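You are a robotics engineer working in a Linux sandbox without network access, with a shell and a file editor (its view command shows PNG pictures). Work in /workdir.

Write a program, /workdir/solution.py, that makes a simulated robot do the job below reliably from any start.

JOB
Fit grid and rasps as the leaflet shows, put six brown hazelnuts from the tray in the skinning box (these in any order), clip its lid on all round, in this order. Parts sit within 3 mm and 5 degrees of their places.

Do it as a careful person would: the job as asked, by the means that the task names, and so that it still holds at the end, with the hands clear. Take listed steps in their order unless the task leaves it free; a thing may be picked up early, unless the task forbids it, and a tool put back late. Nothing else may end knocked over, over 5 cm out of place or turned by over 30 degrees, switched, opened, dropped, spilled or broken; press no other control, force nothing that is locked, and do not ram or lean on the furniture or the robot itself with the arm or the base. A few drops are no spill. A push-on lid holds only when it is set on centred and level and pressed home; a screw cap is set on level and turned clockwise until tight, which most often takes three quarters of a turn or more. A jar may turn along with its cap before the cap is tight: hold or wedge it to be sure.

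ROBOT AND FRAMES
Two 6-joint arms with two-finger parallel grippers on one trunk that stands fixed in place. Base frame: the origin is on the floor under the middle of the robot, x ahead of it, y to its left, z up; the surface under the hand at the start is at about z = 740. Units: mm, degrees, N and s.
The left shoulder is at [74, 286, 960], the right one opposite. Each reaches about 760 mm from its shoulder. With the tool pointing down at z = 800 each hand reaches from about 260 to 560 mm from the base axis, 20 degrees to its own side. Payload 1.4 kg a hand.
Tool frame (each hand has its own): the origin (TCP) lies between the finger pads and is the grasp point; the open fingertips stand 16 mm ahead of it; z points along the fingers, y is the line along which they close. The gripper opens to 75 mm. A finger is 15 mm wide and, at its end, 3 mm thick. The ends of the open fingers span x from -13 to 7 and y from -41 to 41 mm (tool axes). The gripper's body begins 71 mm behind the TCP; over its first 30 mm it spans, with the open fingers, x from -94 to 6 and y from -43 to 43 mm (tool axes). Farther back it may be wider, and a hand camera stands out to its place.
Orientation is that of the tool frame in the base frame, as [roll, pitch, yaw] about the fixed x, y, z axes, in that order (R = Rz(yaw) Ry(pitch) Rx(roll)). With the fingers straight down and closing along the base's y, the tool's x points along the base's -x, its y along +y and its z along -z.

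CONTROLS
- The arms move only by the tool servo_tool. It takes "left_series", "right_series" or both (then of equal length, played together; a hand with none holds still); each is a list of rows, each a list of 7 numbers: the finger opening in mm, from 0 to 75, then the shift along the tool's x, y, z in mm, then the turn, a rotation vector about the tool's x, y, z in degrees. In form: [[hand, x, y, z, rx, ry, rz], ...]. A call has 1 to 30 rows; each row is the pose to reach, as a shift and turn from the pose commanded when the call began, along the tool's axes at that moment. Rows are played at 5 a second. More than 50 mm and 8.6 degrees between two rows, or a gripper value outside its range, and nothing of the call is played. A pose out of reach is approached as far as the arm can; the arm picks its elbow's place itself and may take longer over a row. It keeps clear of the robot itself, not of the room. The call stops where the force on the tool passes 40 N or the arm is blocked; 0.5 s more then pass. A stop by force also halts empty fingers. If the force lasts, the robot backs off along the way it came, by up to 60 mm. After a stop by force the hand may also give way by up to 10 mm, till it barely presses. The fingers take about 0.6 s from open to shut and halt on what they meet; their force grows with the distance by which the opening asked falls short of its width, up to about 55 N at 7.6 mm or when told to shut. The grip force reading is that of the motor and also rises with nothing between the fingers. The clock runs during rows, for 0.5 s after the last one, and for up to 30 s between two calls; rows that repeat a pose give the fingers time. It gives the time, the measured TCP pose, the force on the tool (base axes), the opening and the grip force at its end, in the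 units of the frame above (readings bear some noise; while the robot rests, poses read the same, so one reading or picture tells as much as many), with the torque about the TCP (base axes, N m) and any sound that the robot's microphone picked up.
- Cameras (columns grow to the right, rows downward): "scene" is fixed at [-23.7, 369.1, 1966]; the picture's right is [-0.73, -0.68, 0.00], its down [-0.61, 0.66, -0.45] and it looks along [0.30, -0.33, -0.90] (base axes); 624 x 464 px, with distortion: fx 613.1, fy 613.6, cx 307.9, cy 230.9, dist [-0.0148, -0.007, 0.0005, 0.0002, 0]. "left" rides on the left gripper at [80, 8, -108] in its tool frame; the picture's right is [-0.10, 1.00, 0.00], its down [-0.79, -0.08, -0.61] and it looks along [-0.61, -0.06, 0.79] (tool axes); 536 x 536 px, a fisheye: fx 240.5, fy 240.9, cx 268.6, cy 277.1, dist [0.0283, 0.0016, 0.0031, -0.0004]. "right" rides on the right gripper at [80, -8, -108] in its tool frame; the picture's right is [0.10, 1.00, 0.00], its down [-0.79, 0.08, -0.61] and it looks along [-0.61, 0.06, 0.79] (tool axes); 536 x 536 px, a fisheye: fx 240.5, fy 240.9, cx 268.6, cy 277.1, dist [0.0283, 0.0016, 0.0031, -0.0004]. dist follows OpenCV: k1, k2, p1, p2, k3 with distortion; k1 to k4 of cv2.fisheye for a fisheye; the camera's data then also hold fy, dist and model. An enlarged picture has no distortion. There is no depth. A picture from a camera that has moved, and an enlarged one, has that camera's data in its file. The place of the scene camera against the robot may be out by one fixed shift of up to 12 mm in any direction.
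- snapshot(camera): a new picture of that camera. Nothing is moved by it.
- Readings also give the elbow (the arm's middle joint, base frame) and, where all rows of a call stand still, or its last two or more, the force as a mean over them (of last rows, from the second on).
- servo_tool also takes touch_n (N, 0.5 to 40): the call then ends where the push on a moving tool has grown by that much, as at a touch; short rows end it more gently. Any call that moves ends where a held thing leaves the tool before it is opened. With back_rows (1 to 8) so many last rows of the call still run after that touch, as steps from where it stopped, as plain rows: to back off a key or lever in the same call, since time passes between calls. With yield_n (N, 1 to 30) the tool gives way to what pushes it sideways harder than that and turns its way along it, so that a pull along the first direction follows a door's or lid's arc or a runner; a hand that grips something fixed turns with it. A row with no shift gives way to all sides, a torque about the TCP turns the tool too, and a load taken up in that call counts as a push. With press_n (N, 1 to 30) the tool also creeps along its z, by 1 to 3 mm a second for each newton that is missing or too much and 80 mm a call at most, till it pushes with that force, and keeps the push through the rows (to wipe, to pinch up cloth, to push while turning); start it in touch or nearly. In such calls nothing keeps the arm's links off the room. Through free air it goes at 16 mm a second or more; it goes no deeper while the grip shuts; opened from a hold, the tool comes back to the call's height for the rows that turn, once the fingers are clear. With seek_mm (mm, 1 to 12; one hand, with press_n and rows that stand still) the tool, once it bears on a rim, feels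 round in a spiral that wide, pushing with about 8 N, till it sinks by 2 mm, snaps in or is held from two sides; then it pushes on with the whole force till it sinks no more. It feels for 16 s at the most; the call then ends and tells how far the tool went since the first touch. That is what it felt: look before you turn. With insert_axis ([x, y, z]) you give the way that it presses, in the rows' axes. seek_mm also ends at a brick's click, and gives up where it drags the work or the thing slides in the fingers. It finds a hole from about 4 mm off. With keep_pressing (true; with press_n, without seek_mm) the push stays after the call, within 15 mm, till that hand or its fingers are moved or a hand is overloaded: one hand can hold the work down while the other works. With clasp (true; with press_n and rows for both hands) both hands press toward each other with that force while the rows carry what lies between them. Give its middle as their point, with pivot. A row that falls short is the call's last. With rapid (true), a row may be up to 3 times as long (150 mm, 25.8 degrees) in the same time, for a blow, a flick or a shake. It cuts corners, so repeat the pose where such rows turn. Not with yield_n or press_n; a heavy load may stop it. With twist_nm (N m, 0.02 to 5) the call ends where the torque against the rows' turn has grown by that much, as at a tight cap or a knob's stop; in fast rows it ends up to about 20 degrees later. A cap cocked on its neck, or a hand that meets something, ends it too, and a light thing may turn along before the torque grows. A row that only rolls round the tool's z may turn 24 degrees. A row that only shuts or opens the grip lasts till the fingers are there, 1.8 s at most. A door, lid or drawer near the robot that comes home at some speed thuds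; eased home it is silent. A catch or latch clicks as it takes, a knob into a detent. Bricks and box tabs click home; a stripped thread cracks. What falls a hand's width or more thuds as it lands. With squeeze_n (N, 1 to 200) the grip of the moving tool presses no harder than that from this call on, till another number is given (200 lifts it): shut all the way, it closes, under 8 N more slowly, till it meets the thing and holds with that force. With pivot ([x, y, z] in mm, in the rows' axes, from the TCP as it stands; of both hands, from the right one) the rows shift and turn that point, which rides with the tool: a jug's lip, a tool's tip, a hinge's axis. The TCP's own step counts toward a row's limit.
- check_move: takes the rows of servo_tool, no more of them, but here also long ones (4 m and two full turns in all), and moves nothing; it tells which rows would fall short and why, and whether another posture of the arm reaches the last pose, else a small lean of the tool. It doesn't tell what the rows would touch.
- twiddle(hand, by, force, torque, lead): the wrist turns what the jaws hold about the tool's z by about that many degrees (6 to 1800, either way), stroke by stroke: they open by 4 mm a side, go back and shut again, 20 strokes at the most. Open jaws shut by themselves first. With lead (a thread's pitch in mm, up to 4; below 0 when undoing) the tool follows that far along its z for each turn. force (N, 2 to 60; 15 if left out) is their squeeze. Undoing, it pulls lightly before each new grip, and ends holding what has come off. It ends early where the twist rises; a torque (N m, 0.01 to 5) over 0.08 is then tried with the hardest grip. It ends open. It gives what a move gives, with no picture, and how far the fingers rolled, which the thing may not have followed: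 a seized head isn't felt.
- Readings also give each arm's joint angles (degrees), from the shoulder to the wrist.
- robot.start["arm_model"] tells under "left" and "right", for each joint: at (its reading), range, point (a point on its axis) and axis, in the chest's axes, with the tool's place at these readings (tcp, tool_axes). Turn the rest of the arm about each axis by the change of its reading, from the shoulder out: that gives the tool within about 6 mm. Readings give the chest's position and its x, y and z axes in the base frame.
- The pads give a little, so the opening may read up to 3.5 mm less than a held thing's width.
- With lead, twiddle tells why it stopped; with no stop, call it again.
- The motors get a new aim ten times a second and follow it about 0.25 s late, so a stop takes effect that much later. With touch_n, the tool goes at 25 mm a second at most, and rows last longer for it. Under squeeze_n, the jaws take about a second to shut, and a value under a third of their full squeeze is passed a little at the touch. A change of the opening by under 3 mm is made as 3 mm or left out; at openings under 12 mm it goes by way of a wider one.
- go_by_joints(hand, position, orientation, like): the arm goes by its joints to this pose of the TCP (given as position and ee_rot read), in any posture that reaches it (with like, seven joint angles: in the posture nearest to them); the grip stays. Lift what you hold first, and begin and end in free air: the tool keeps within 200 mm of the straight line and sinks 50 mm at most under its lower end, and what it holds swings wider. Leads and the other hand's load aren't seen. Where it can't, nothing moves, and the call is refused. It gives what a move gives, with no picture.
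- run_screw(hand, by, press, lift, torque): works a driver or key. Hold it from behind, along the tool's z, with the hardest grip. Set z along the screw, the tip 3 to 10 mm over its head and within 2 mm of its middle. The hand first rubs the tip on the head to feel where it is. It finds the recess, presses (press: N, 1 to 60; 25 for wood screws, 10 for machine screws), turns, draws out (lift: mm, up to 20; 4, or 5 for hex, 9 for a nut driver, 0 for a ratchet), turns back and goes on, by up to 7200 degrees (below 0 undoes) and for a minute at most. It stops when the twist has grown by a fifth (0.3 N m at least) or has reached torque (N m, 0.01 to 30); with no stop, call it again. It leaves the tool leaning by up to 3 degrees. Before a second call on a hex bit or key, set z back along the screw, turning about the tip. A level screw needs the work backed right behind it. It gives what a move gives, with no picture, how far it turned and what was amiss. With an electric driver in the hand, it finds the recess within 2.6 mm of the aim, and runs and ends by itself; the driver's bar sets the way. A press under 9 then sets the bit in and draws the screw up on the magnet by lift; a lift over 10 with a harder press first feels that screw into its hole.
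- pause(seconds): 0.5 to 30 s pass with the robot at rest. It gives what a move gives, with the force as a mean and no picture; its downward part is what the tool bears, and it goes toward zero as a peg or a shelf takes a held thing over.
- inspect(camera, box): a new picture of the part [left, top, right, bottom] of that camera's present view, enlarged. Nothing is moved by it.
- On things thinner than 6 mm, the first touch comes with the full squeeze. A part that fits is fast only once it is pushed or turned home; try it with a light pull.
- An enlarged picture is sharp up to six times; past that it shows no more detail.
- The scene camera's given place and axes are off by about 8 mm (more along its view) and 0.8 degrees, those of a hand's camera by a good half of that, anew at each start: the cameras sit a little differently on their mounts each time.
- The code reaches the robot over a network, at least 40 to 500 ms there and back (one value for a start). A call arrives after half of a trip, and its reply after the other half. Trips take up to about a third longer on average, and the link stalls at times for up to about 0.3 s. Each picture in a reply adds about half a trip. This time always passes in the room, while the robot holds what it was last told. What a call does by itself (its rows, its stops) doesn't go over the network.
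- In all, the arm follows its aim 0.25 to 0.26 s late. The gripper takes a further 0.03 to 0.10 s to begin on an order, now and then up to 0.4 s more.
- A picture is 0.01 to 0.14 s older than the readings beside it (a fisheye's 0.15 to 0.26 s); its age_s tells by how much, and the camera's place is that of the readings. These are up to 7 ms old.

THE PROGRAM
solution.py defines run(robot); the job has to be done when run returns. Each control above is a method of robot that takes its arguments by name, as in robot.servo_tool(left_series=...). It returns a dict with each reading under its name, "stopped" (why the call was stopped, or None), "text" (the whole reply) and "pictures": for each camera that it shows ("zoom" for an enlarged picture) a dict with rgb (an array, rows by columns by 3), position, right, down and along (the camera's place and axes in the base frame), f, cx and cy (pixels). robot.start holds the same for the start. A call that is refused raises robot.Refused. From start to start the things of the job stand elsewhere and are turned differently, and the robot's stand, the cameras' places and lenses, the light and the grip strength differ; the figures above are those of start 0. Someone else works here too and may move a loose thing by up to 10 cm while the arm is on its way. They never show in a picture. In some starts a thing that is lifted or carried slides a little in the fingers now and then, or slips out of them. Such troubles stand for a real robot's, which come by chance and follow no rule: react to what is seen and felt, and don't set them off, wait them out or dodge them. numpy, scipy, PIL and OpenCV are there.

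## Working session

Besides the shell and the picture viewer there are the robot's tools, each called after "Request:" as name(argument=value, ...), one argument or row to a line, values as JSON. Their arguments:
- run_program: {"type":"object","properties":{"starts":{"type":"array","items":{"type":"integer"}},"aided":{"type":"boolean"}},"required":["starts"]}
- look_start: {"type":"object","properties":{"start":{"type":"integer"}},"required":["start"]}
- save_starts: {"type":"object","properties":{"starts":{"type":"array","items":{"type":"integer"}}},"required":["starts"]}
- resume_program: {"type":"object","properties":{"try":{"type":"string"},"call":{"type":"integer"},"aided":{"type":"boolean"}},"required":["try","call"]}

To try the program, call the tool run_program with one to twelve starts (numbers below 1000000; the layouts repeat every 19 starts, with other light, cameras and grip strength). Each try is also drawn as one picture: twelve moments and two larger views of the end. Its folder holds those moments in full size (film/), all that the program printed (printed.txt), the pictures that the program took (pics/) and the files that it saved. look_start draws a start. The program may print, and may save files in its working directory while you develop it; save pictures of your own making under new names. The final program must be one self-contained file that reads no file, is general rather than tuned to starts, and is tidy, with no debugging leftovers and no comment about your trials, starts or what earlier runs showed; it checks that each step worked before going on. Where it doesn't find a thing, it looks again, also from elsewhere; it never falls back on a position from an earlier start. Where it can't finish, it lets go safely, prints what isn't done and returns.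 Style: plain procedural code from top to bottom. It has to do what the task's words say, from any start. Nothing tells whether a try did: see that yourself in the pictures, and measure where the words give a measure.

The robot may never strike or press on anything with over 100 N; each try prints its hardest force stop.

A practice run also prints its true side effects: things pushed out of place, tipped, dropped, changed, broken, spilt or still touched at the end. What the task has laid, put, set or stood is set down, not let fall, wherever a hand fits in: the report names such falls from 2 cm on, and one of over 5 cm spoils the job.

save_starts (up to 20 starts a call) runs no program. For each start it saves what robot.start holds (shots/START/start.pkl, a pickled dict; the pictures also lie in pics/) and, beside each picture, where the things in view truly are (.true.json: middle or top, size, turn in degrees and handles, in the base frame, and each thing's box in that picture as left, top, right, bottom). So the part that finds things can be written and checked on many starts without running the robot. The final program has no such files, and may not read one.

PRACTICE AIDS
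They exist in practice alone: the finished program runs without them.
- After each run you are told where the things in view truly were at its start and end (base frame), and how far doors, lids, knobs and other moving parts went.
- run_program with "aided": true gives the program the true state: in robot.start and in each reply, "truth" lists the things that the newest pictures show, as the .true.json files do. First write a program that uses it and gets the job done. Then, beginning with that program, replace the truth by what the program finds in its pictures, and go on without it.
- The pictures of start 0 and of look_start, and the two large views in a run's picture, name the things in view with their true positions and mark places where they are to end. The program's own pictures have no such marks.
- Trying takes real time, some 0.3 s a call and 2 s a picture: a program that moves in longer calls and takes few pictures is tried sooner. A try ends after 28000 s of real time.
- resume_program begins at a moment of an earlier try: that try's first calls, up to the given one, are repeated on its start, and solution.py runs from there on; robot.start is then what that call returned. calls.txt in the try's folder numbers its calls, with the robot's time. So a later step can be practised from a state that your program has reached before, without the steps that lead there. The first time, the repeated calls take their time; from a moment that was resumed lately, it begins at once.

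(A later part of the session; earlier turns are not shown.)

```bash
cd /workdir; cat src/d_arm.py src/e_room.py src/f_move.py
```

```text
# ------------------------------------------------------------------ the arms and their errors

LOWEST = np.array([-120.0, -80.0, 24.0, -85.0, -85.0, -115.0])
HIGHEST = np.array([120.0, 110.0, 165.0, 85.0, 85.0, 115.0])
FOOT = {hand: shift(60, 300 * side, 960) for hand, side in SIDE.items()}
STIFFNESS = np.array([80.0, 80.0, 80.0, 10.0, 10.0, 10.0])  # N m per radian
FRICTION = np.array([0.1, 0.29, 0.19, 0.18, 0.2, 0.13])  # degrees by which a joint trails its command
MOST_BEND = 8.5  # degrees between a joint and its command, beyond which the arm counts as blocked
WRIST_TO_TOOL = DOWN @ shift(44, 0, 166.3)

# Expected value and spread of each kind of error in an arm's readings.
ARM_ERRORS = dict(zero=([0] * 6, [1.2, 1.5, 1.5, 3, 3, 3]),
                  sag=([0, 0.03, 0.02, 0.5, 0.8, 0], [0.01, 0.08, 0.1, 0.3, 0.5, 0.01]),
                  play=([0] * 6, [0.1, 0.08, 0.1, 0.2, 0.2, 0.25]),
                  foot=([0, 0, 0, 0, -0.6, 0], [7, 7, 7, 0.5, 0.5, 0.01]),
                  camera=([0] * 6, [4, 4, 4, 0.4, 0.4, 0.4]))
RASPS = ("first rasp", "second rasp")
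PARTS = {"grid", "lid", *RASPS}
UNKNOWNS = [*itertools.product(SIDE, ARM_ERRORS), "box", "grid", "lid", *RASPS, "rack", "tray", "nut"]
SLOT = {key: slice(6 * k, 6 * k + 6) for k, key in enumerate(UNKNOWNS)}


def links(q):
    """Frames of the elbow, the forearm's end, the wrist and the tool on the arm's foot."""
    q = np.moveaxis(np.asarray(q, float), -1, 0)
    elbow = spin(Z, q[0]) @ shift(20) @ spin(Y, q[1]) @ shift(z=264) @ spin(Y, q[2] - 90)
    forearm = elbow @ shift(245, 0, 60) @ spin(Y, q[3] - 90)
    wrist = forearm @ shift(z=-74) @ spin(X, q[4]) @ spin(Z, q[5])
    return elbow, forearm, wrist, wrist @ WRIST_TO_TOOL


def solve_joints(T):
    """Joint angles for tool poses on the arm's foot; out of reach, the elbow's angle lies beyond its range."""
    wrist = T @ inv(WRIST_TO_TOOL)
    swing = angle_of(wrist[..., 0, 3], wrist[..., 1, 3])
    W = shift(-20) @ spin(Z, -swing) @ wrist
    pitch = angle_of(W[..., 2, 2], W[..., 0, 2])
    roll = angle_of(np.hypot(W[..., 2, 2], W[..., 0, 2]), -W[..., 1, 2])
    out, up = W[..., 0, 3] + 74 * sin(pitch), W[..., 2, 3] + 74 * cos(pitch)
    forearm = np.hypot(245, 60)
    bend = np.degrees(np.arccos(np.clip((out ** 2 + up ** 2 - 264 ** 2 - forearm ** 2) / (528 * forearm), -1, 1)))
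    shoulder = angle_of(up, out) - angle_of(264 + forearm * cos(bend), forearm * sin(bend))
    elbow = bend + angle_of(245, 60)
    return np.stack([swing, shoulder, elbow, pitch + 180 - shoulder - elbow, roll,
                     angle_of(W[..., 1, 1], W[..., 1, 0])], -1)


def joint_errors(hand, q, errors):
    """How far the joints truly stand from their readings: zero error, play, and sag under the arm's weight."""
    upper, fore = q[..., 1], q[..., 1] + q[..., 2] - 90
    pitch = fore + q[..., 3] - 90
    wrist = 0.23 * cos(pitch) - (1.01 + 0.48 * cos(q[..., 4])) * sin(pitch)
    elbow = wrist + 4.65 * cos(fore) + 1.35 * sin(fore)
    load = np.stack([0 * upper, elbow + 7.7 * sin(upper), elbow, wrist, -0.48 * sin(q[..., 4]) * cos(pitch),
                     0 * upper], -1)
    return sum(errors[..., SLOT[hand, kind]] * factor for kind, factor in (("zero", 1), ("play", 1), ("sag", load)))


def foot_pose(hand, errors=None):
    return FOOT[hand] @ step_pose((state["errors"] if errors is None else errors)[..., SLOT[hand, "foot"]])


def true_links(hand, q=None, errors=None):
    q = arms[hand]["q"] if q is None else np.asarray(q, float)
    errors = state["errors"] if errors is None else errors
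    return [foot_pose(hand, errors) @ link for link in links(q + joint_errors(hand, q, errors))]


def tool_pose(hand, q=None, errors=None):
    return true_links(hand, q, errors)[-1]


def camera_mount(hand, errors=None):
    return arms[hand]["mount"] @ step_pose((state["errors"] if errors is None else errors)[..., SLOT[hand, "camera"]])


def camera_pose(hand, q=None, errors=None):
    return tool_pose(hand, q, errors) @ camera_mount(hand, errors)


def joints_for(hand, T):
    """The readings at which the tool truly stands at these poses."""
    q = solve_joints(inv(foot_pose(hand)) @ T)
    return q - joint_errors(hand, q - joint_errors(hand, q, state["errors"]), state["errors"])


def pushing(hand, T, force):
    """The command with which the soft arm stands at pose T while its fingertips push with the force."""
    q = joints_for(hand, T)
    tips = apply(tool_pose(hand, q + 0.01 * np.eye(7, 6, -1)), [(0, 0, 14)])[:, 0]
    bend = np.degrees(np.degrees(tips[1:] - tips[0]) @ force / 10 / STIFFNESS)
    return q + bend / max(1, abs(bend).max() / MOST_BEND)


def joint_room(q):
    return np.minimum(q - LOWEST, HIGHEST - q).min(-1)


# ------------------------------------------------------------------ one Kalman filter for arms and things

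def reset(key, spread, value=0.0):
    slot = SLOT[key]
    state["errors"][slot] = value
    state["cover"][slot, :] = state["cover"][:, slot] = 0
    state["cover"][slot, slot] = np.diag(np.square(spread))


def pose_of(name, errors=None):
    """Pose of a hand or a thing in the room."""
    errors = state["errors"] if errors is None else errors
    if name in SIDE:
        return tool_pose(name, errors=errors)
    T = things[name]["T"] @ step_pose(errors[..., SLOT[name]])
    return pose_of(things[name]["carrier"], errors) @ T if things[name]["carrier"] else T


def believe(name, T, spread, carrier=None):
    """Takes a thing to be at a pose, give or take the spread, and to move with its carrier from now on."""
    things.setdefault(name, {}).update(T=inv(pose_of(carrier)) @ T if carrier else T, carrier=carrier)
    reset(name, spread)


def loosen(name, spread, about=None):
    """Allows that a thing has moved by the spread, given along its own axes or those of another pose."""
    frame = np.eye(4) if about is None else inv(pose_of(name)) @ about
    steps = step_of(frame @ step_pose(np.diag(spread)) @ inv(frame))
    state["cover"][SLOT[name], SLOT[name]] += steps.T @ steps


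def forget_play(hand, kept):
    slot = SLOT[hand, "play"]
    state["errors"][slot] *= kept
    state["cover"][slot, :] *= kept
    state["cover"][:, slot] *= kept
    state["cover"][slot, slot] += (1 - kept ** 2) * np.diag(np.square(ARM_ERRORS["play"][1]))


def linearise(predict, errors, T=None):
    """The step from T to the predicted pose, and how it changes with each error."""
    poses = predict(errors + 0.01 * np.eye(len(errors) + 1, len(errors), -1))
    steps = step_of(inv(poses[0] if T is None else T) @ poses)
    return steps[0], (steps[1:] - steps[0]).T * 100


def uncertainty(predict):
    H = linearise(predict, state["errors"])[1]
    return H @ state["cover"] @ H.T


def absorb(predict, fit, limit=40.0):
    """Corrects the estimate by a fitted pose, unless the two disagree by more than chance allows."""
    afar = (norm(fit["T"][:3, 3]) / 300) ** 3 * np.diag([1, 1, 1, 0.2, 0.2, 0.2])
    noise = 2 * fit["cover"] + np.diag([0.2, 0.2, 0.35, 0.15, 0.15, 0.08]) ** 2 + afar ** 2
    errors = state["errors"]
    for _ in range(3):
        miss, H = linearise(predict, errors, fit["T"])
        news = fit["bias"] - miss + H @ (errors - state["errors"])
        weight = inv(H @ state["cover"] @ H.T + noise)
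        gain = state["cover"] @ H.T @ weight
        errors = state["errors"] + gain @ news
    fit["surprise"] = news @ weight @ news
    if fit["surprise"] < limit:
        cover = state["cover"] - gain @ H @ state["cover"]
        state.update(errors=errors, cover=(cover + cover.T) / 2)
    return fit["surprise"] < limit


# ------------------------------------------------------------------ room to move

def walls(a, b, thickness, height):
    return ([((s * (a - thickness), s * a), (-b, b), (0, height)) for s in (1, -1)]
            + [((-a, a), (s * (b - thickness), s * b), (0, height)) for s in (1, -1)])


BULK = dict(box=walls(85, 55, 3, 70) + [((-85, 85), (-55, 55), (0, 15))],
            grid=[((-63, 63), (-50.5, 50.5), (0, 11)), ((-6.5, 6.5), (-6.5, 6.5), (0, 48))],
            rasp=[((-2, 2), (-51, 51), (0, 56)), ((2, 22), (-2, 2), (30, 56))],
            lid=[((-90, 90), (-60, 60), (0, 10)), ((-119, 119), (-28, 28), (2, 8)), ((-45, 45), (-89, 89), (2, 8)),
                 ((-30, 30), (-7, 7), (10, 34))],
            rack=[((-55, 55), (-40, 40), (0, 8)), ((-40, 40), (-40, 40), (0, 26)), ((-50, 50), (-8, 8), (0, 38))],
            tray=walls(90, 75, 10, 16),
            nut=[((-7, 7), (-7, 7), (-7, 7))])
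TRUNK = [((-300, 165), (-450, 450), (0, 875))] + [((0, 120), (240 * s, 360 * s), (0, 1040)) for s in (1, -1)]
FOREARM = ((0, 275), (-40, 40), (25, 95))
WRIST = ((-35, 105), (-40, 40), (-105, 30))
GRIPPER = [((-97, 7), (-45, 45), (-125, -62)), ((-72, -16), (-28, 28), (-195, -125)), ((0, 97), (-20, 20), (-130, -102))]


def kind_of(name):
    return name.split()[-1]


def spaced(first, last, spacing):
    return np.linspace(first, last, 2 + int(np.max(norm(np.subtract(last, first), axis=-1)) / spacing))


def skin(first, last, spacing):
    """Points on the four sides between two four-cornered cross-sections."""
    return np.vstack([spaced(section[k - 1], section[k], spacing)[1:]
                      for section in spaced(first, last, spacing) for k in range(4)])


def block_skin(xs, ys, zs, spacing):
    return skin(*(block((x,), ys, zs)[[0, 1, 3, 2]] for x in xs), spacing)


def hand_points(gap):
    parts = [block_skin(*sides, 20) for sides in GRIPPER]
    for finger in finger_sections(gap):
        parts += [skin(finger[0], finger[2], 5), skin(finger[2], finger[3], 9)]
    return np.vstack(parts)


def hand_blocks(tool, gap):
    slices = [np.linspace(finger[0], finger[3], 5)[k:k + 2].reshape(-1, 3)
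              for finger in finger_sections(gap) for k in range(4)]
    return [(tool, sides) for sides in GRIPPER + [np.c_[part.min(0), part.max(0)] for part in slices]]


def arm_blocks(hand, q=None):
    elbow, forearm, _, tool = true_links(hand, q)
    return [(elbow, FOREARM), (forearm, WRIST)] + hand_blocks(tool, arms[hand]["gap"])


def thing_blocks(name, T=None):
    return [(pose_of(name) if T is None else T, sides) for sides in BULK[kind_of(name)]]


def beside(*without):
    """Blocks, each with its frame, of all that stands on or at the table: the trunk, the leaflet and the things."""
    blocks = [(np.eye(4), sides) for sides in TRUNK]
    if "leaflet" in state:
        blocks += [(state["leaflet"] @ spin(Y, 32), ((0, 200), (-600, 600), (-100, 340)))]
    if "nut" in things:
        blocks += [part for place in state["nuts"] for part in thing_blocks("nut", shift(*place))]
    elif "tray" in things:
        blocks += [(pose_of("tray"), ((-85, 85), (-70, 70), (0, 18)))]
    return blocks + [part for name in things if name not in without for part in thing_blocks(name)]


def obstacles(*without):
    return beside(*without) + [(shift(z=TABLE), ((-2000, 2000), (-2000, 2000), (-500, 0)))]


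def distance_to(points, blocks):
    """For each set of points, the least distance (up to 40 mm) to any of the blocks."""
    least = np.full(points.shape[:-2], 40.0)
    for T, sides in blocks:
        low, high = np.sort(sides).T
        beyond = abs(apply(inv(T @ shift(*(low + high) / 2)), points)) - (high - low) / 2
        least = np.minimum(least, np.maximum(np.maximum(beyond[..., 0], beyond[..., 1]), beyond[..., 2]).min(-1))
    return least


def thing_points(name):
    return np.vstack([block_skin(*sides, 12) for sides in BULK[kind_of(name)]])


def carrier_of(name):
    return things[name]["carrier"] if name in things else None


def held_by(carrier):
    return [name for name in things if carrier_of(name) == carrier]


def in_box():
    return ["box"] + held_by("box")


def free_hands():
    return [hand for hand in SIDE if not held_by(hand)]


def clearance(hand, q, gap, blocks, load=()):
    points = np.vstack([hand_points(gap)] + [apply(inv(tool_pose(hand)) @ pose_of(name), thing_points(name))
                                             for name in load])
    _, forearm, _, tool = true_links(hand, q)
    return distance_to(np.concatenate([apply(tool, points), apply(forearm, block_skin(*WRIST, 40))], -2), blocks)


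def awkwardness(hand, poses, gap, blocks, cost=0.0, most=400):
    """Adds to each pose's cost for nearness to joint limits and to obstacles; infinite where it can't be taken.
    After repeated setbacks chance is added, so that the same way isn't tried again."""
    q = joints_for(hand, poses)
    room = joint_room(q)
    cost = cost + np.where(room > 0, 20 / (abs(room) + 4), np.inf) + (q[:, 4] / 50) ** 2
    cost = cost + np.random.default_rng(state["setbacks"]).uniform(0, max(0, state["setbacks"] - 1), len(cost))
    best = np.argsort(cost)[:min(most, np.isfinite(cost).sum())]
    total = np.full(len(poses), np.inf)
    if len(best):
        free = in_batches(lambda part: clearance(hand, part, gap, blocks), q[best], 100)
        total[best] = cost[best] + np.where(free > 1.5, 12 / np.maximum(free, 1.5), np.inf)
    return total


# ------------------------------------------------------------------ moving

def require(condition, complaint):
    if not condition:
        raise RuntimeError(complaint)


def take_readings(reply):
    for hand, arm in arms.items():
        roll, pitch, yaw = reply[hand + "_ee_rot"]
        read = shift(*reply[hand + "_position"]) @ spin(Z, yaw) @ spin(Y, pitch) @ spin(X, roll)
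        arm.update(read=read, q=solve_joints(inv(FOOT[hand]) @ read), gap=reply[hand + "_finger_gap"],
                   force=np.array(reply[hand + "_ft_force"]))


def picture_pose(picture):
    T = shift(*picture["position"])
    T[:3, :3] = Rotation.from_matrix(np.array([picture[axis] for axis in ("right", "down", "along")]).T).as_matrix()
    return T


def begin(robot):
    things.clear()
    arms.update(left={}, right={})
    state.clear()
    state.update(robot=robot, errors=np.zeros(6 * len(SLOT)), cover=np.eye(6 * len(SLOT)), sounds="", nuts=[],
                 surveys=0, setbacks=0, calibrated=False, delivered=0, filled=False, snapped=False)
    take_readings(robot.start)
    for hand, arm in arms.items():
        lens = robot.start["pictures"][hand]
        arm.update(aim=arm["q"], trim=0.0, stopped=False, opening=min(arm["gap"], 75.0), lens=lens,
                   mount=inv(arm["read"]) @ picture_pose(lens))
        for kind, (value, spread) in ARM_ERRORS.items():
            reset((hand, kind), spread, value)


def play(hand, path, openings=None, **options):
    """Plays rows of joint angles and rests at the last. Tells whether they were played to their end."""
    arm = arms[hand]
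    openings = np.broadcast_to(arm["opening"] if openings is None else openings, len(path))
    rows = np.c_[openings, path][[*range(len(path)), -1]]
    for part in np.array_split(rows, 1 + len(rows) // 22):
        steps = step_of(inv(links(arm["aim"])[-1]) @ links(part[:, 1:])[-1])
        reply = state["robot"].servo_tool(**{hand + "_series": np.c_[part[:, 0], steps].tolist()}, **options)
        take_readings(reply)
        state["sounds"] += "".join(line for line in reply["text"].splitlines() if line.startswith("heard"))
        forget_play(hand, 0.85 * np.exp(-abs(part[-1, 1:] - arm["aim"]).max() / 20))
        arm.update(aim=part[-1, 1:], opening=part[-1, 0])
        if reply["stopped"] or "out of reach" in reply["text"]:
            arm.update(aim=arm["q"], stopped=True)
            return False
    return True


def straight(start, end, pace):
    """Poses along a straight line, at most pace millimetres apart."""
    step = step_of(inv(start) @ end)
    rows = 1 + int(max(norm(step[:3]) / pace, norm(step[3:]) / min(7.5, pace / 2)))
    return start @ step_pose(np.linspace(0, step, rows + 1)[1:])


def follow(hand, poses):
    """Goes through poses from where the tool really stands, leading each joint by its friction. Gives the miss."""
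    arm, path = arms[hand], joints_for(hand, poses)
    require(joint_room(path).min() > -3, "a pose is out of the arm's reach")
    aims = path + arm["trim"] + FRICTION * np.clip((path[-1] - arm["q"]) / 0.15, -1, 1)
    require(play(hand, np.vstack([joint_path([arm["aim"], aims[0]]), aims[1:], aims[-1:]])), "the arm was stopped")
    miss = (tool_pose(hand) - poses[-1])[:3, 3]
    if norm(miss) < (7 if miss[2] < 0 else 3.5):
        arm["trim"] = np.clip(0.9 * arm["trim"] + 0.35 * (path[-1] - arm["q"]), -0.7, 0.7)
    return miss


def slide(hand, T, pace=10.0):
    return follow(hand, straight(tool_pose(hand), T, pace))


def settle(hand, T, tolerance=1.5):
    for _ in range(3):
        if norm(slide(hand, T)) < tolerance:
            return


def press_down(hand, T, force):
    return play(hand, np.linspace(arms[hand]["aim"], pushing(hand, T, -force * UP), 6)[1:])


def set_fingers(hand, opening, **options):
    play(hand, [arms[hand]["aim"]] * 2, opening, **options)


def joint_path(corners):
    """Rows along straight lines in joint space, each within the limits of a row."""
    path = []
    for start, end in zip(corners, corners[1:]):
        tool = links(np.linspace(start, end, 31))[-1]
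        steps = step_of(inv(tool[:-1]) @ tool[1:]) * 30
        rows = 1 + int(max(norm(steps[:, :3], axis=1).max() / 28, norm(steps[:, 3:], axis=1).max() / 7.5))
        path += list(np.linspace(start, end, rows + 1)[1:])


def find_command(hand):
    """After a stop the command is known only roughly: it is where the free arm comes to rest from either side."""
    arm, rests = arms[hand], []
    if arm["stopped"] or norm((links(arm["aim"])[-1] - links(arm["q"])[-1])[:3, 3]) > 9:
        for side in (0.7, -0.7):
            play(hand, arm["aim"] + side * np.outer((1, 1, 0, 0), (1, 1, -1, 1, 1, 1)))
            rests.append(arm["q"])
        arm.update(aim=np.mean(rests, 0), trim=0.0, stopped=False)


def travel(hand, T):
    """Takes a hand, with what it holds, to a pose by the lowest way that keeps clear of everything."""
    find_command(hand)
    start, end, load = arms[hand]["aim"], joints_for(hand, T), held_by(hand)
    require(joint_room(end) > -3, "a pose is out of the arm's reach")
    blocks, gap = obstacles(*load) + arm_blocks(OTHER[hand]), max(arms[hand]["gap"], arms[hand]["opening"])
    ends = clearance(hand, [start, end], gap, blocks, load)
    random = np.random.default_rng(0)
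    for size in np.linspace(0, 1, 60):
        detours = size * (random.uniform(0, 1, (2, 1)) * (0, -70, 25, 20, 0, 0) + random.normal(0, 10, (2, 6)))
        corners = np.clip(np.linspace(start, end, 9)[[1, 7]] + detours, LOWEST - 3, HIGHEST + 3)
        path = joint_path([start, *corners, end] if size else [start, end])
        fine = np.vstack([(np.vstack([start, path[:-1]]) + path) / 2, path])
        away = norm(links(fine)[-1][:, None, :3, 3] - links([start, end])[-1][:, :3, 3], axis=2)
        needed = np.minimum(ends + away / 2, np.maximum(ends, 0) + away / 8).min(1) - 3
        if np.all(clearance(hand, fine, gap, blocks, load) > np.minimum(18, needed)):
            require(play(hand, path), "the arm was stopped on its way")
            return
    raise RuntimeError("no free way was found for the arm")


LOOKOUTS = ((330, 200, 990, 0), (430, 90, 985, 22), (460, 330, 995, 14))


def lookout(hand, k):
    x, y, z, tilt = LOOKOUTS[k]
    return shift(x, y * SIDE[hand], z) @ spin(Y, -tilt) @ DOWN


def park(hand):
    """Takes a hand out of the other's way; with a load it stays over the table."""
    T = lookout(hand, 0) if held_by(hand) else tool_pose(hand, (40 * SIDE[hand], 0, 105, 65, 0, 0))
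    if norm(step_of(inv(T) @ tool_pose(hand))) > 20:
        travel(hand, T)
```

```bash
cd /workdir; cat src/g_look.py src/h_find.py
```

```text
# ------------------------------------------------------------------ looking

def take_picture(hand, points=None, margin=12):
    """A picture from a hand's camera, enlarged round the given points of the room where that gains detail."""
    lens, picture = arms[hand]["lens"], None
    if points is not None:
        pixels = project(lens, apply(inv(camera_pose(hand)), points))
        centre = np.array([lens["cx"], lens["cy"]])
        low, high = np.clip([pixels.min(0) - margin, pixels.max(0) + margin], centre - 200, centre + 200)
        half = max((high - low).max() / 2, 40)
        middle = np.clip((low + high) / 2, centre - 200 + half, centre + 200 - half)
        if half < 160:
            box = [int(v) for v in (*(middle - half), *(middle + half))]
            picture = state["robot"].inspect(camera=hand, box=box)["pictures"]["zoom"]
    picture = picture or state["robot"].snapshot(camera=hand)["pictures"][hand]
    camera = camera_pose(hand)
    grippers = [faces_of(apply(inv(camera) @ tool_pose(owner), solid)) for owner in SIDE
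                for solid in finger_solids(arms[owner]["gap"]) + [block((-100, 8), (-62, 62), (-200, -58))]]
    return situate(dict(picture, hand=hand, q=arms[hand]["q"], grippers=grippers,
                        float=picture["rgb"].astype(np.float32)))


def situate(picture):
    """Notes in a picture where, by the present estimate, its camera stood and where the box's walls veil it."""
    camera = camera_pose(picture["hand"], picture["q"])
    picture.update(pose=camera, veil=solids_of(things.keys() & {"box"}, camera))
    return picture


def solids_of(names, camera, margin=0.0):
    return [faces_of(apply(inv(camera) @ T, block(*sides))) - (0, 0, 0, margin)
            for name in names for T, sides in thing_blocks(name)]


def model_of(name):
    return things[name].get("model", MODELS[kind_of(name)])


def screens_for(picture, name):
    """The solids, in the camera's frame, that may hide a thing: the two grippers and the other parts."""
    others = [other for other in things if other != name and kind_of(other) in ("grid", "rasp", "rack", "lid")]
    box = solids_of(things.keys() & {"box"}, picture["pose"], 2.0) if name in RASPS else []
    return picture["grippers"] + solids_of(others, picture["pose"]) + box


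def measure(picture, name, least=0.62):
    """Fits a thing to a picture near where it is expected, and corrects the estimate. Gives the fit's merit."""
    def predict(errors):
        return inv(camera_pose(picture["hand"], picture["q"], errors)) @ pose_of(name, errors)

    model, screens = model_of(name), screens_for(picture, name)
    cover = uncertainty(predict) + np.diag([0.7, 0.7, 0.7, 0.3, 0.3, 0.3]) ** 2
    poses = [predict(state["errors"])]
    if norm(poses[0][:3, 3]) > picture["f"]:
        model = model.get("rough", model)
    if np.trace(cover) > 8:
        poses.append(search(picture, model, poses[0], np.linalg.cholesky(cover), screens)[0])
    reaches = (2.5, 2, 1.2, 1.2) if "rough" in model else (4, 3, 2, 1.2, 1.2)
    fit = max((refine(picture, model, T, cover, screens, reaches) for T in poses), key=lambda fit: fit["share"])
    return fit["merit"] if fit["share"] > least and fit["merit"] > 20 * model["clear"] and absorb(predict, fit) else 0


def picture_of(hand, *names):
    return take_picture(hand, np.vstack([apply(pose_of(name), model_of(name)["corners"]) for name in names]))


def track(picture, name):
    """Measures a thing that may have been nudged along the table. Where the clear box is faint, its grid tells."""
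    mover = "box" if things[name]["carrier"] == "box" else name
    for spread in (0.4, 4.0):
        before = state["cover"].copy()
        loosen(mover, spread * np.array([1, 1, 0, 0, 0, 0.6]), shift(*pose_of(mover)[:3, 3]))
        if measure(picture, name):
            return True
        state["cover"] = before
    return name == "box" and is_fitted("grid") and track(picture, "grid")


def spots_on(name, a, b, height):
    return apply(pose_of(name), block(np.arange(-a, a + 1, 1.5), np.arange(-b, b + 1, 1.5), (height,)))


def track_nut(picture, colour):
    found = find_nuts([picture], spots_on("nut", 10, 10, 0), colour)
    if found:
        believe("nut", shift(*found[0]), np.ones(6))
    return bool(found)


def is_hidden(picture, name):
    T = inv(picture["pose"]) @ pose_of(name)
    return len(visible_edges(picture, model_of(name), T, screens_for(picture, name), True)["pixel"]) < 14


def find_again(hand, *names):
    """Measures things in one new picture. Tells whether the first of them is there, as far as can be seen."""
    picture = picture_of(hand, *names)
    if names == ("nut",):
        return any(track_nut(picture, colour) for colour in ("brown", "reddish"))
    return [track(picture, name) for name in names][0] or is_hidden(picture, names[0])


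def find_camera(hand):
    """Measures where the camera sits on its mount, from a picture of the fingertips."""
    def predict(errors):
        return inv(camera_mount(hand, errors))

    picture = take_picture(hand, apply(tool_pose(hand), block((-30, 7), (-48, 48), (-25, 16))))
    model = make_model("dark", finger_solids(arms[hand]["gap"]), piece=4.0)
    T = predict(state["errors"])
    screens = [faces_of(apply(T, block((-100, 8), (-70, 70), (-130, -22))))]
    cover = uncertainty(predict) + np.diag([0.5, 0.5, 0.5, 0.05, 0.05, 0.05]) ** 2
    T = search(picture, model, T, np.linalg.cholesky(cover), screens, (5, 2.5))[0]
    fit = refine(picture, model, T, cover, screens, (2, 1.2, 0.8, 0.8))
    return fit["share"] > 0.75 and absorb(predict, fit)


def view(T, hands=SIDE, roll=None):
    """Takes a camera close to a pose, straight above it or with the wrist rolled as told. Gives the hand."""
    yaw, tilt, lean, back = combinations(range(0, 360, 15), range(-20, 50, 10), (-20, 0, 20), (90, 120, 160, 220, 300))
    place = T[:2, 3]
    poses = shift(*place, TABLE + 35) @ pinch(yaw, tilt, 16) @ spin(X, lean) @ shift(-30, 0, -back)
    choices = []
    for hand in hands:
        cost = abs(back - 110) / 30 + np.where(poses[:, 2, 3] > TABLE + 110, 0, np.inf)
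        if roll is None:
            cost += norm((poses @ camera_mount(hand))[:, :2, 3] - place, axis=1) / 15
        else:
            cost += ((joints_for(hand, poses)[:, 5] - roll) / 30) ** 2
        cost = awkwardness(hand, poses, arms[hand]["opening"], obstacles(), cost)
        choices.append((cost.min(), hand, cost.argmin()))
    cost, hand, k = min(choices)
    require(np.isfinite(cost), "no camera can get near enough")
    park(OTHER[hand])
    travel(hand, poses[k])
    return hand


# ------------------------------------------------------------------ finding the things

FLAT = np.array([1, 1, 0.02, 0.02, 0.02, 0.8])
FREE = np.ones(6)
VOXEL = 4.0
SPACE = np.stack(np.meshgrid(np.arange(100, 900, VOXEL), np.arange(-600, 760, VOXEL),
                             TABLE + np.arange(0, 116, VOXEL), indexing="ij"), -1).astype(np.float32)


def filled(xs, ys, zs, spacing):
    return block(*(np.linspace(low, high, 1 + int(np.ceil((high - low) / spacing))) for low, high in (xs, ys, zs)))


def outline(a, b, z, spacing):
    corners = block((-a, a), (-b, b), (z,))[[0, 1, 3, 2]]
    return np.vstack([spaced(corners[k - 1], corners[k], spacing)[1:-1] for k in range(4)])


def probes(colour, height, inside, outside):
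    """Points that have a thing's colour and points round it that have not; each group weighs the same."""
    weights = [np.full(len(group), sign / len(group) / len(groups))
               for sign, groups in ((1, inside), (-1, outside)) for group in groups]
    return dict(colour=colour, height=height, points=np.vstack(inside + outside), weights=np.concatenate(weights))


def on_hinges(xs, ys):
    return np.vstack([apply(hinge, block(xs, half * np.array(ys), (1,))) for hinge, half in HINGES])


PROBES = dict(
    grid=probes("teal", 10, [outline(58, 46, 10, 16), filled((-40, 40), (-30, 30), (10, 10), 20)],
                [outline(71, 58, 10, 16)]),
    lid=probes("teal", 24, [on_hinges((4, 18), (-0.7, 0.7)), on_hinges((11,), (-0.6, -0.2, 0.2, 0.6)),
                            filled((-26, 26), (0, 0), (16, 30), 14)],
               [outline(65, 35, 8, 25), on_hinges((34,), (-0.5, 0.5)), on_hinges((12,), (-1.3, 1.3))]),
    box=probes("pale", 32, [outline(79, 49, 66, 20), outline(79, 49, 4, 20)],
               [outline(97, 67, 70, 20), outline(93, 63, 0, 20)]),
    tray=probes("pale", 8, [outline(82, 67, 12, 20), outline(70, 55, 4, 20)], [outline(98, 83, 12, 20)]),
    rack=probes("walnut", 8, [outline(50, 35, 8, 14), filled((-30, 30), (-20, 20), (8, 8), 20)],
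                [outline(62, 47, 8, 14)]),
    leaflet=probes("pale", 16, [filled((8, 8), (-200, 200), (8, 8), 20),
                                apply(spin(Y, 35), block((0,), (-200, 200), (30, 60, 90, 120)))],
                   [filled((-12, -12), (-200, 200), (0, 0), 20), block((0, 20, 40), (-225, 225), (0,))]))


def sightlines(picture):
    """Notes the number of the pixel that shows each point of the space, or 0 where a gripper or its load hides it."""
    loads = solids_of(held_by("left") + held_by("right"), situate(picture)["pose"], 5)
    coarse = SPACE[::3, ::3, ::3]
    shown = in_view(picture, coarse.reshape(-1, 3) + VOXEL, loads)[1].reshape(coarse.shape[:3])
    picture["cells"] = shown[np.ix_(*(np.arange(n) // 3 for n in SPACE.shape[:3]))].astype(np.int32)
    for cells, slab in zip(picture["cells"], SPACE):
        column, row = project(picture, apply(inv(picture["pose"]), slab)).round().astype(int).T
        cells *= np.ravel_multi_index((row.T, column.T), picture["rgb"].shape[:2], "clip")
    return picture


def evidence(pictures, colour):
    """For each point of the space over the table, how well the pictures agree that it has the colour."""
    total, count, least = np.float32([[0], [0], [1]])
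    for picture in pictures:
        like = cv2.GaussianBlur(colour_map(picture, colour), (0, 0), 1.2).ravel()[picture["cells"]]
        shown = picture["cells"] > 0
        total, count, least = total + like * shown, count + shown, np.minimum(least, np.where(shown, like, least))
    doubt = np.maximum(0.3, min(2, len(pictures)) - count)
    return (0.7 * total + 0.3 * least * count + 0.5 * doubt * (colour == "pale")) / (count + doubt)


def scatter(spots, weights, count):
    """Upright poses, turned at random, on spots drawn by their weights."""
    random, chance = np.random.default_rng(0), weights.ravel().astype(float) ** 4 + 1e-9
    spots = spots.reshape(-1, 3)[random.choice(len(chance), count, p=chance / chance.sum())]
    return shift(*spots.T) @ spin(Z, random.uniform(0, 360, count))


def climb(rate, poses, freedom, least, most, symmetric=False):
    """Improves the best poses by ever smaller random steps. Gives the distinct ones that rate above the least."""
    random, scores = np.random.default_rng(0), in_batches(rate, poses, 3000)
    for count, size in ((800, 9), (500, 7), (300, 5), (200, 4), (200, 3), (150, 2), (150, 2), (150, 1)):
        poses = poses[np.argsort(-scores)[:count]]
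        steps = random.normal(0, size, (16 * len(poses), 6)) * freedom
        steps[::16] = 0
        tries = np.repeat(poses, 16, 0) @ step_pose(steps)
        scores = in_batches(rate, tries, 3000).reshape(-1, 16)
        poses, scores = tries[16 * np.arange(len(poses)) + scores.argmax(1)], scores.max(1)
    found = []
    while len(found) < most and scores.max() > least:
        found.append(poses[scores.argmax()])
        alike = (poses[:, :3, :2] * found[-1][:3, :2]).sum((1, 2))
        near = norm((poses - found[-1])[:, :3, 3], axis=1) < 15
        scores[near & ((abs(alike) if symmetric else alike) > 1.9)] = least
    return found


def guesses(kind, pictures, heights=(0,), freedom=(1, 1, 0, 0, 0, 0.8)):
    """The likeliest poses of a thing that stands at one of the heights, clear of the large things on the table."""
    def rate(poses):
        cells = np.rint((apply(poses, probe["points"]) - SPACE[0, 0, 0]) / VOXEL).astype(int)
        cells = np.ravel_multi_index(np.moveaxis(cells, -1, 0), volume.shape, "clip")
        scores = volume.ravel()[cells] @ probe["weights"]
        for place in taken:
            scores *= norm((poses - place)[:, :3, 3] * (1, 1, 8), axis=1) > 90
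        if kind == "leaflet":
            away = (poses - pose_of("box"))[:, :3, 3]
            scores *= (poses[:, 0, 0] > 0.8) & ((away * poses[:, :3, 0]).sum(1) > 45) & (norm(away, axis=1) < 380)
        return scores

    probe = PROBES[kind]
    taken = [pose_of(name) for name in ("grid", "lid", "box", "tray")
             if name != kind and name in things and not things[name]["carrier"]]
    volume = evidence(pictures, probe["colour"])
    poses = [scatter(SPACE[:, :, 0] + height * UP, volume[:, :, round((height + probe["height"]) / VOXEL)], 60000)
             for height in heights]
    return climb(rate, np.concatenate(poses), freedom, 0.15, 8 if kind == "tray" else 4, True)


def silhouette(picture, name):
    mask = np.zeros(picture["rgb"].shape[:2], np.uint8)
    for T, sides in thing_blocks(name):
        pixels = project(picture, apply(inv(picture["pose"]) @ T, block_skin(*sides, 25)))
        cv2.fillConvexPoly(mask, cv2.convexHull(np.clip(pixels, -9999, 9999).round().astype(np.int32)), 1)
    return cv2.dilate(mask, np.ones((3, 3)))


def rasp_guesses(pictures, others):
    """The poses at which a rasp explains most orange that the other rasps don't, and covers least else."""
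    def rate(poses):
        total = 0.0
        for picture, gain in zip(pictures, gains):
            local = inv(picture["pose"]) @ poses
            facing = abs(unit(np.einsum("nji,nj->ni", local[:, :3, :3], local[:, :3, 3])))
            for points, areas in parts:
                total += sample(gain, project(picture, apply(local, points))).mean(1) * (facing @ areas)
        lowest = apply(poses, MODELS["rasp"]["corners"] - 28 * UP)[..., 2].min(1) - TABLE + 1
        resting = ramp(lowest, -14, 0) * (0.7 + 0.3 * ramp(lowest, 25, 9))
        return total * resting * (0.8 + 0.2 * ramp(tilt_of(poses), 30, 0))

    parts = [(filled((0, 0), (-46, 46), (-23, 23), 12), (5712, 224, 408)),
             (filled((8, 19), (0, 0), (6, 24), 10), (0, 400, 80))]
    gains = []
    for picture in pictures:
        orange = colour_map(picture, "orange")
        hidden = np.max([silhouette(picture, "box")] + [colour_map(picture, c) for c in ("dark", "walnut", "glare")], 0)
        gain = orange - (1 - orange) ** 2 * (1.6 - 1.1 * hidden)
        for other in others:
            gain = np.minimum(gain, 1 - silhouette(picture, other))
        gains.append(np.pad(cv2.GaussianBlur(gain, (0, 0), 1.0)[1:-1, 1:-1], 1))
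    poses = scatter(SPACE, evidence(pictures, "orange"), 24000)
    poses[:12000] = poses[:12000] @ spin(Y, np.tile((0, 0, -90, 56), 3000))
    poses[12000:, :3, :3] = Rotation.random(12000, 0).as_matrix()
    found = climb(rate, poses, FREE, 800, 3)
    if found:
        flips = np.array(found)[:, None] @ step_pose(np.c_[np.zeros((4, 3)), 180 * np.eye(4, 3)])
        found = climb(rate, np.repeat(flips.reshape(-1, 4, 4), 5, 0), 0.4 * FREE, 800, 4)
    return [T @ shift(z=-28) for T in found]


def remeasure(picture, name):
    """Measures a thing in a picture that was taken earlier, in another posture."""
    forget_play(picture["hand"], 0)
    merit = measure(situate(picture), name, 0.62 if "box" in things else 0.85)
    forget_play(picture["hand"], 0)
    return merit


def settle_on(name, pictures, poses, spread, witness=None):
    """Believes the pose at which most edges of a thing, or of what rides on it, are found. Tells whether any are."""
    def estimate():
        return {key: state[key].copy() for key in ("errors", "cover")}, {key: dict(things[key]) for key in things}

    def restore(errors, beliefs):
        state.update({key: errors[key].copy() for key in errors})
        things.clear()
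        things.update({key: dict(beliefs[key]) for key in beliefs})

    results = [(25, estimate())]
    for T in poses:
        believe(name, T, spread)
        nearest = sorted(pictures, key=lambda picture: norm((picture["pose"] - T)[:3, 3]))[:5]
        merit = sum(remeasure(picture, witness or name) for picture in nearest)
        results.append((merit * 0.97 ** len(results), estimate()))
        restore(*results[0][1])
    best = max(results, key=lambda result: result[0])
    restore(*best[1])
    return best is not results[0]


def survey_pictures():
    """Pictures of the whole table from three places with each hand; each survey takes them from other places."""
    pictures, random = [], np.random.default_rng(state["surveys"])
    for hand in SIDE:
        park(OTHER[hand])
        if not held_by(hand):
            arms[hand]["opening"] = 75.0
        for k in range(len(LOOKOUTS)):
            travel(hand, shift(*random.uniform(-20, 30, 2) * (state["surveys"] > 0)) @ lookout(hand, k))
            pictures.append(take_picture(hand))
    state["surveys"] += 1
    return [sightlines(picture) for picture in pictures]


def align_cameras(pictures):
    """Makes the first pictures agree with each other, by the lid and the grid that stand out in each of them."""
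    for name in ("lid", "grid"):
        for picture in pictures:
            if settle_on(name, [picture], guesses(name, [picture])[:1], (30, 30, 0.2, 0.1, 0.1, 6)):
                break
        for other in pictures:
            if name in things and other is not picture:
                remeasure(other, name)
        for picture in pictures:
            sightlines(picture)


def as_before(name, poses):
    """The pose that a thing had, and new poses turned the way round that is nearest to it."""
    if name not in things:
        return poses
    before = pose_of(name)
    return [before] + [T @ spin(Z, 180 * (T[:3, 0] @ before[:3, 0] < 0)) for T in poses]


def is_inside(name):
    return np.all(abs(apply(inv(pose_of("box")) @ pose_of(name), (0, 0, 20))) < (85, 55, 88))


def lay_in_box(name):
    """Lets a part ride with the box if it lies over it."""
    if np.all(abs(apply(inv(pose_of("box")) @ pose_of(name), (0, 0, 20))[:2]) < (85, 55)):
        believe(name, pose_of(name), FREE, "box")


def find_box(pictures):
    witness = "lid" if "lid" in in_box() else "box"
    poses = guesses("box", pictures) + (guesses("lid", pictures, (65,)) if witness == "lid" else [])
    poses = [upright(T) for T in as_before("box", poses)]
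    found = settle_on("box", pictures, poses, 5 * FLAT, witness)
    if witness == "lid" and not found:
        del things["lid"]
    require(found, "the box isn't found")


def find_flat_part(name, pictures):
    if not settle_on(name, pictures, as_before(name, guesses(name, pictures)), 5 * FLAT):
        require(settle_on(name, pictures, guesses(name, pictures, (8, 28, 48, 68), FREE), 4 * FREE),
                f"the {name} isn't found")
    lay_in_box(name)


def find_surroundings(pictures):
    """Finds the tray, by the nuts in it, and the rack and the leaflet, which the hands have to keep off."""
    def nuts_in(T):
        spots = apply(T, filled((-75, 75), (-60, 60), (9, 9), 3))
        return sum(len(find_nuts(pictures, spots, colour)) for colour in ("reddish", "dark"))

    trays = guesses("tray", pictures)
    counts = [nuts_in(T) for T in trays]
    trays = [T @ spin(Z, yaw) for T, count in zip(trays, counts) for yaw in (0, 90) if count >= max(3, *counts) - 1]
    found = settle_on("tray", pictures, as_before("tray", trays[:4]), 5 * FLAT)
    for T in guesses("rack", pictures)[:1]:
        believe("rack", upright(T), FLAT)
    for T in guesses("leaflet", pictures)[:1]:
        state["leaflet"] = upright(T)
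    require(found or "tray" in things, "the tray isn't found")


def find_rasps(pictures):
    """Finds the loose rasps, each in turn with the other set aside, first from afar and then from close by."""
    def guess(name):
        poses = rasp_guesses(pictures, (things.keys() & RASPS) - {name})
        require(poses, f"the {name} isn't found")
        believe(name, poses[0], 4 * FREE)
        return poses

    loose = [name for name in RASPS if not carrier_of(name)]
    for name in loose:
        things.pop(name, None)
    for name in loose + loose[:-1]:
        guess(name)
    if state["calibrated"]:
        for name, roll in itertools.product(loose, (None, 50)):
            hand = view(pose_of(name), free_hands(), roll)
            pictures = pictures + [sightlines(take_picture(hand))]
        for name in loose:
            require(settle_on(name, pictures, guess(name), 3 * FREE), f"the {name} isn't found")
        for name, T in zip(loose, sorted(map(pose_of, loose), key=lambda T: tilt_of(T) < 45)):
            believe(name, T, 2 * FREE)  # a lying rasp goes first, while both seats are free
            lay_in_box(name)


def check_box():
    """Looks into the box, from more sides if need be, and forgets the parts that aren't where they were put."""
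    pictures, missing = [], set(held_by("box"))
    for name in held_by("box"):
        seats = [pose_of("box") @ seat for seat in SEATS[kind_of(name)] if is_seated(name, seat)]
        believe(name, seats[0] if seats else pose_of(name), (2 if seats else 5) * FREE, "box")
    for roll in (None, 60, -60):
        pictures.append(picture_of(view(pose_of("box"), free_hands(), roll), "box"))
        require(track(pictures[-1], "box"), "the box isn't where it was")
        missing -= {name for name in held_by("box") if measure(situate(pictures[-1]), name)}
        if not missing and all(is_seated(name) for name in held_by("box")):
            break
    for name in missing:
        del things[name]
    return pictures[0]


def survey():
    """Looks over the whole table and finds the box and, unless a load hides the view, the loose parts."""
    pictures = survey_pictures()
    if "box" not in things:
        align_cameras(pictures)
    find_box(pictures)
    find_surroundings(pictures)
    if held_by("box") and "lid" not in in_box():
        pictures.append(sightlines(check_box()))
    if len(free_hands()) == 2 or not things.keys() >= PARTS:
        for name in ("grid", "lid"):
            if not carrier_of(name):
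                find_flat_part(name, pictures)
        find_rasps([sightlines(picture) for picture in pictures])
    if "table" not in state:
        points = np.vstack([apply(pose_of(name), thing_points(name)) for name in things])
        state["table"] = ConvexHull(points[:, :2]).equations


def calibrate():
    """Learns each arm's errors from close looks at the grid and the box with the wrist rolled both ways."""
    for hand in SIDE:
        for kind in ("zero", "sag", "foot"):
            reset((hand, kind), ARM_ERRORS[kind][1], state["errors"][SLOT[hand, kind]])
        arms[hand]["opening"] = 16
        seen = [measure(picture_of(view(pose_of(name), [hand], roll), name), name) > 0
                for name, roll in (("grid", 0), ("box", -60), ("box", 60), ("grid", 30))]
        require(find_camera(hand) + sum(seen) > 3, f"the {hand} camera doesn't find the things from close by")
    state["calibrated"] = True
    del state["table"]
    survey()
```

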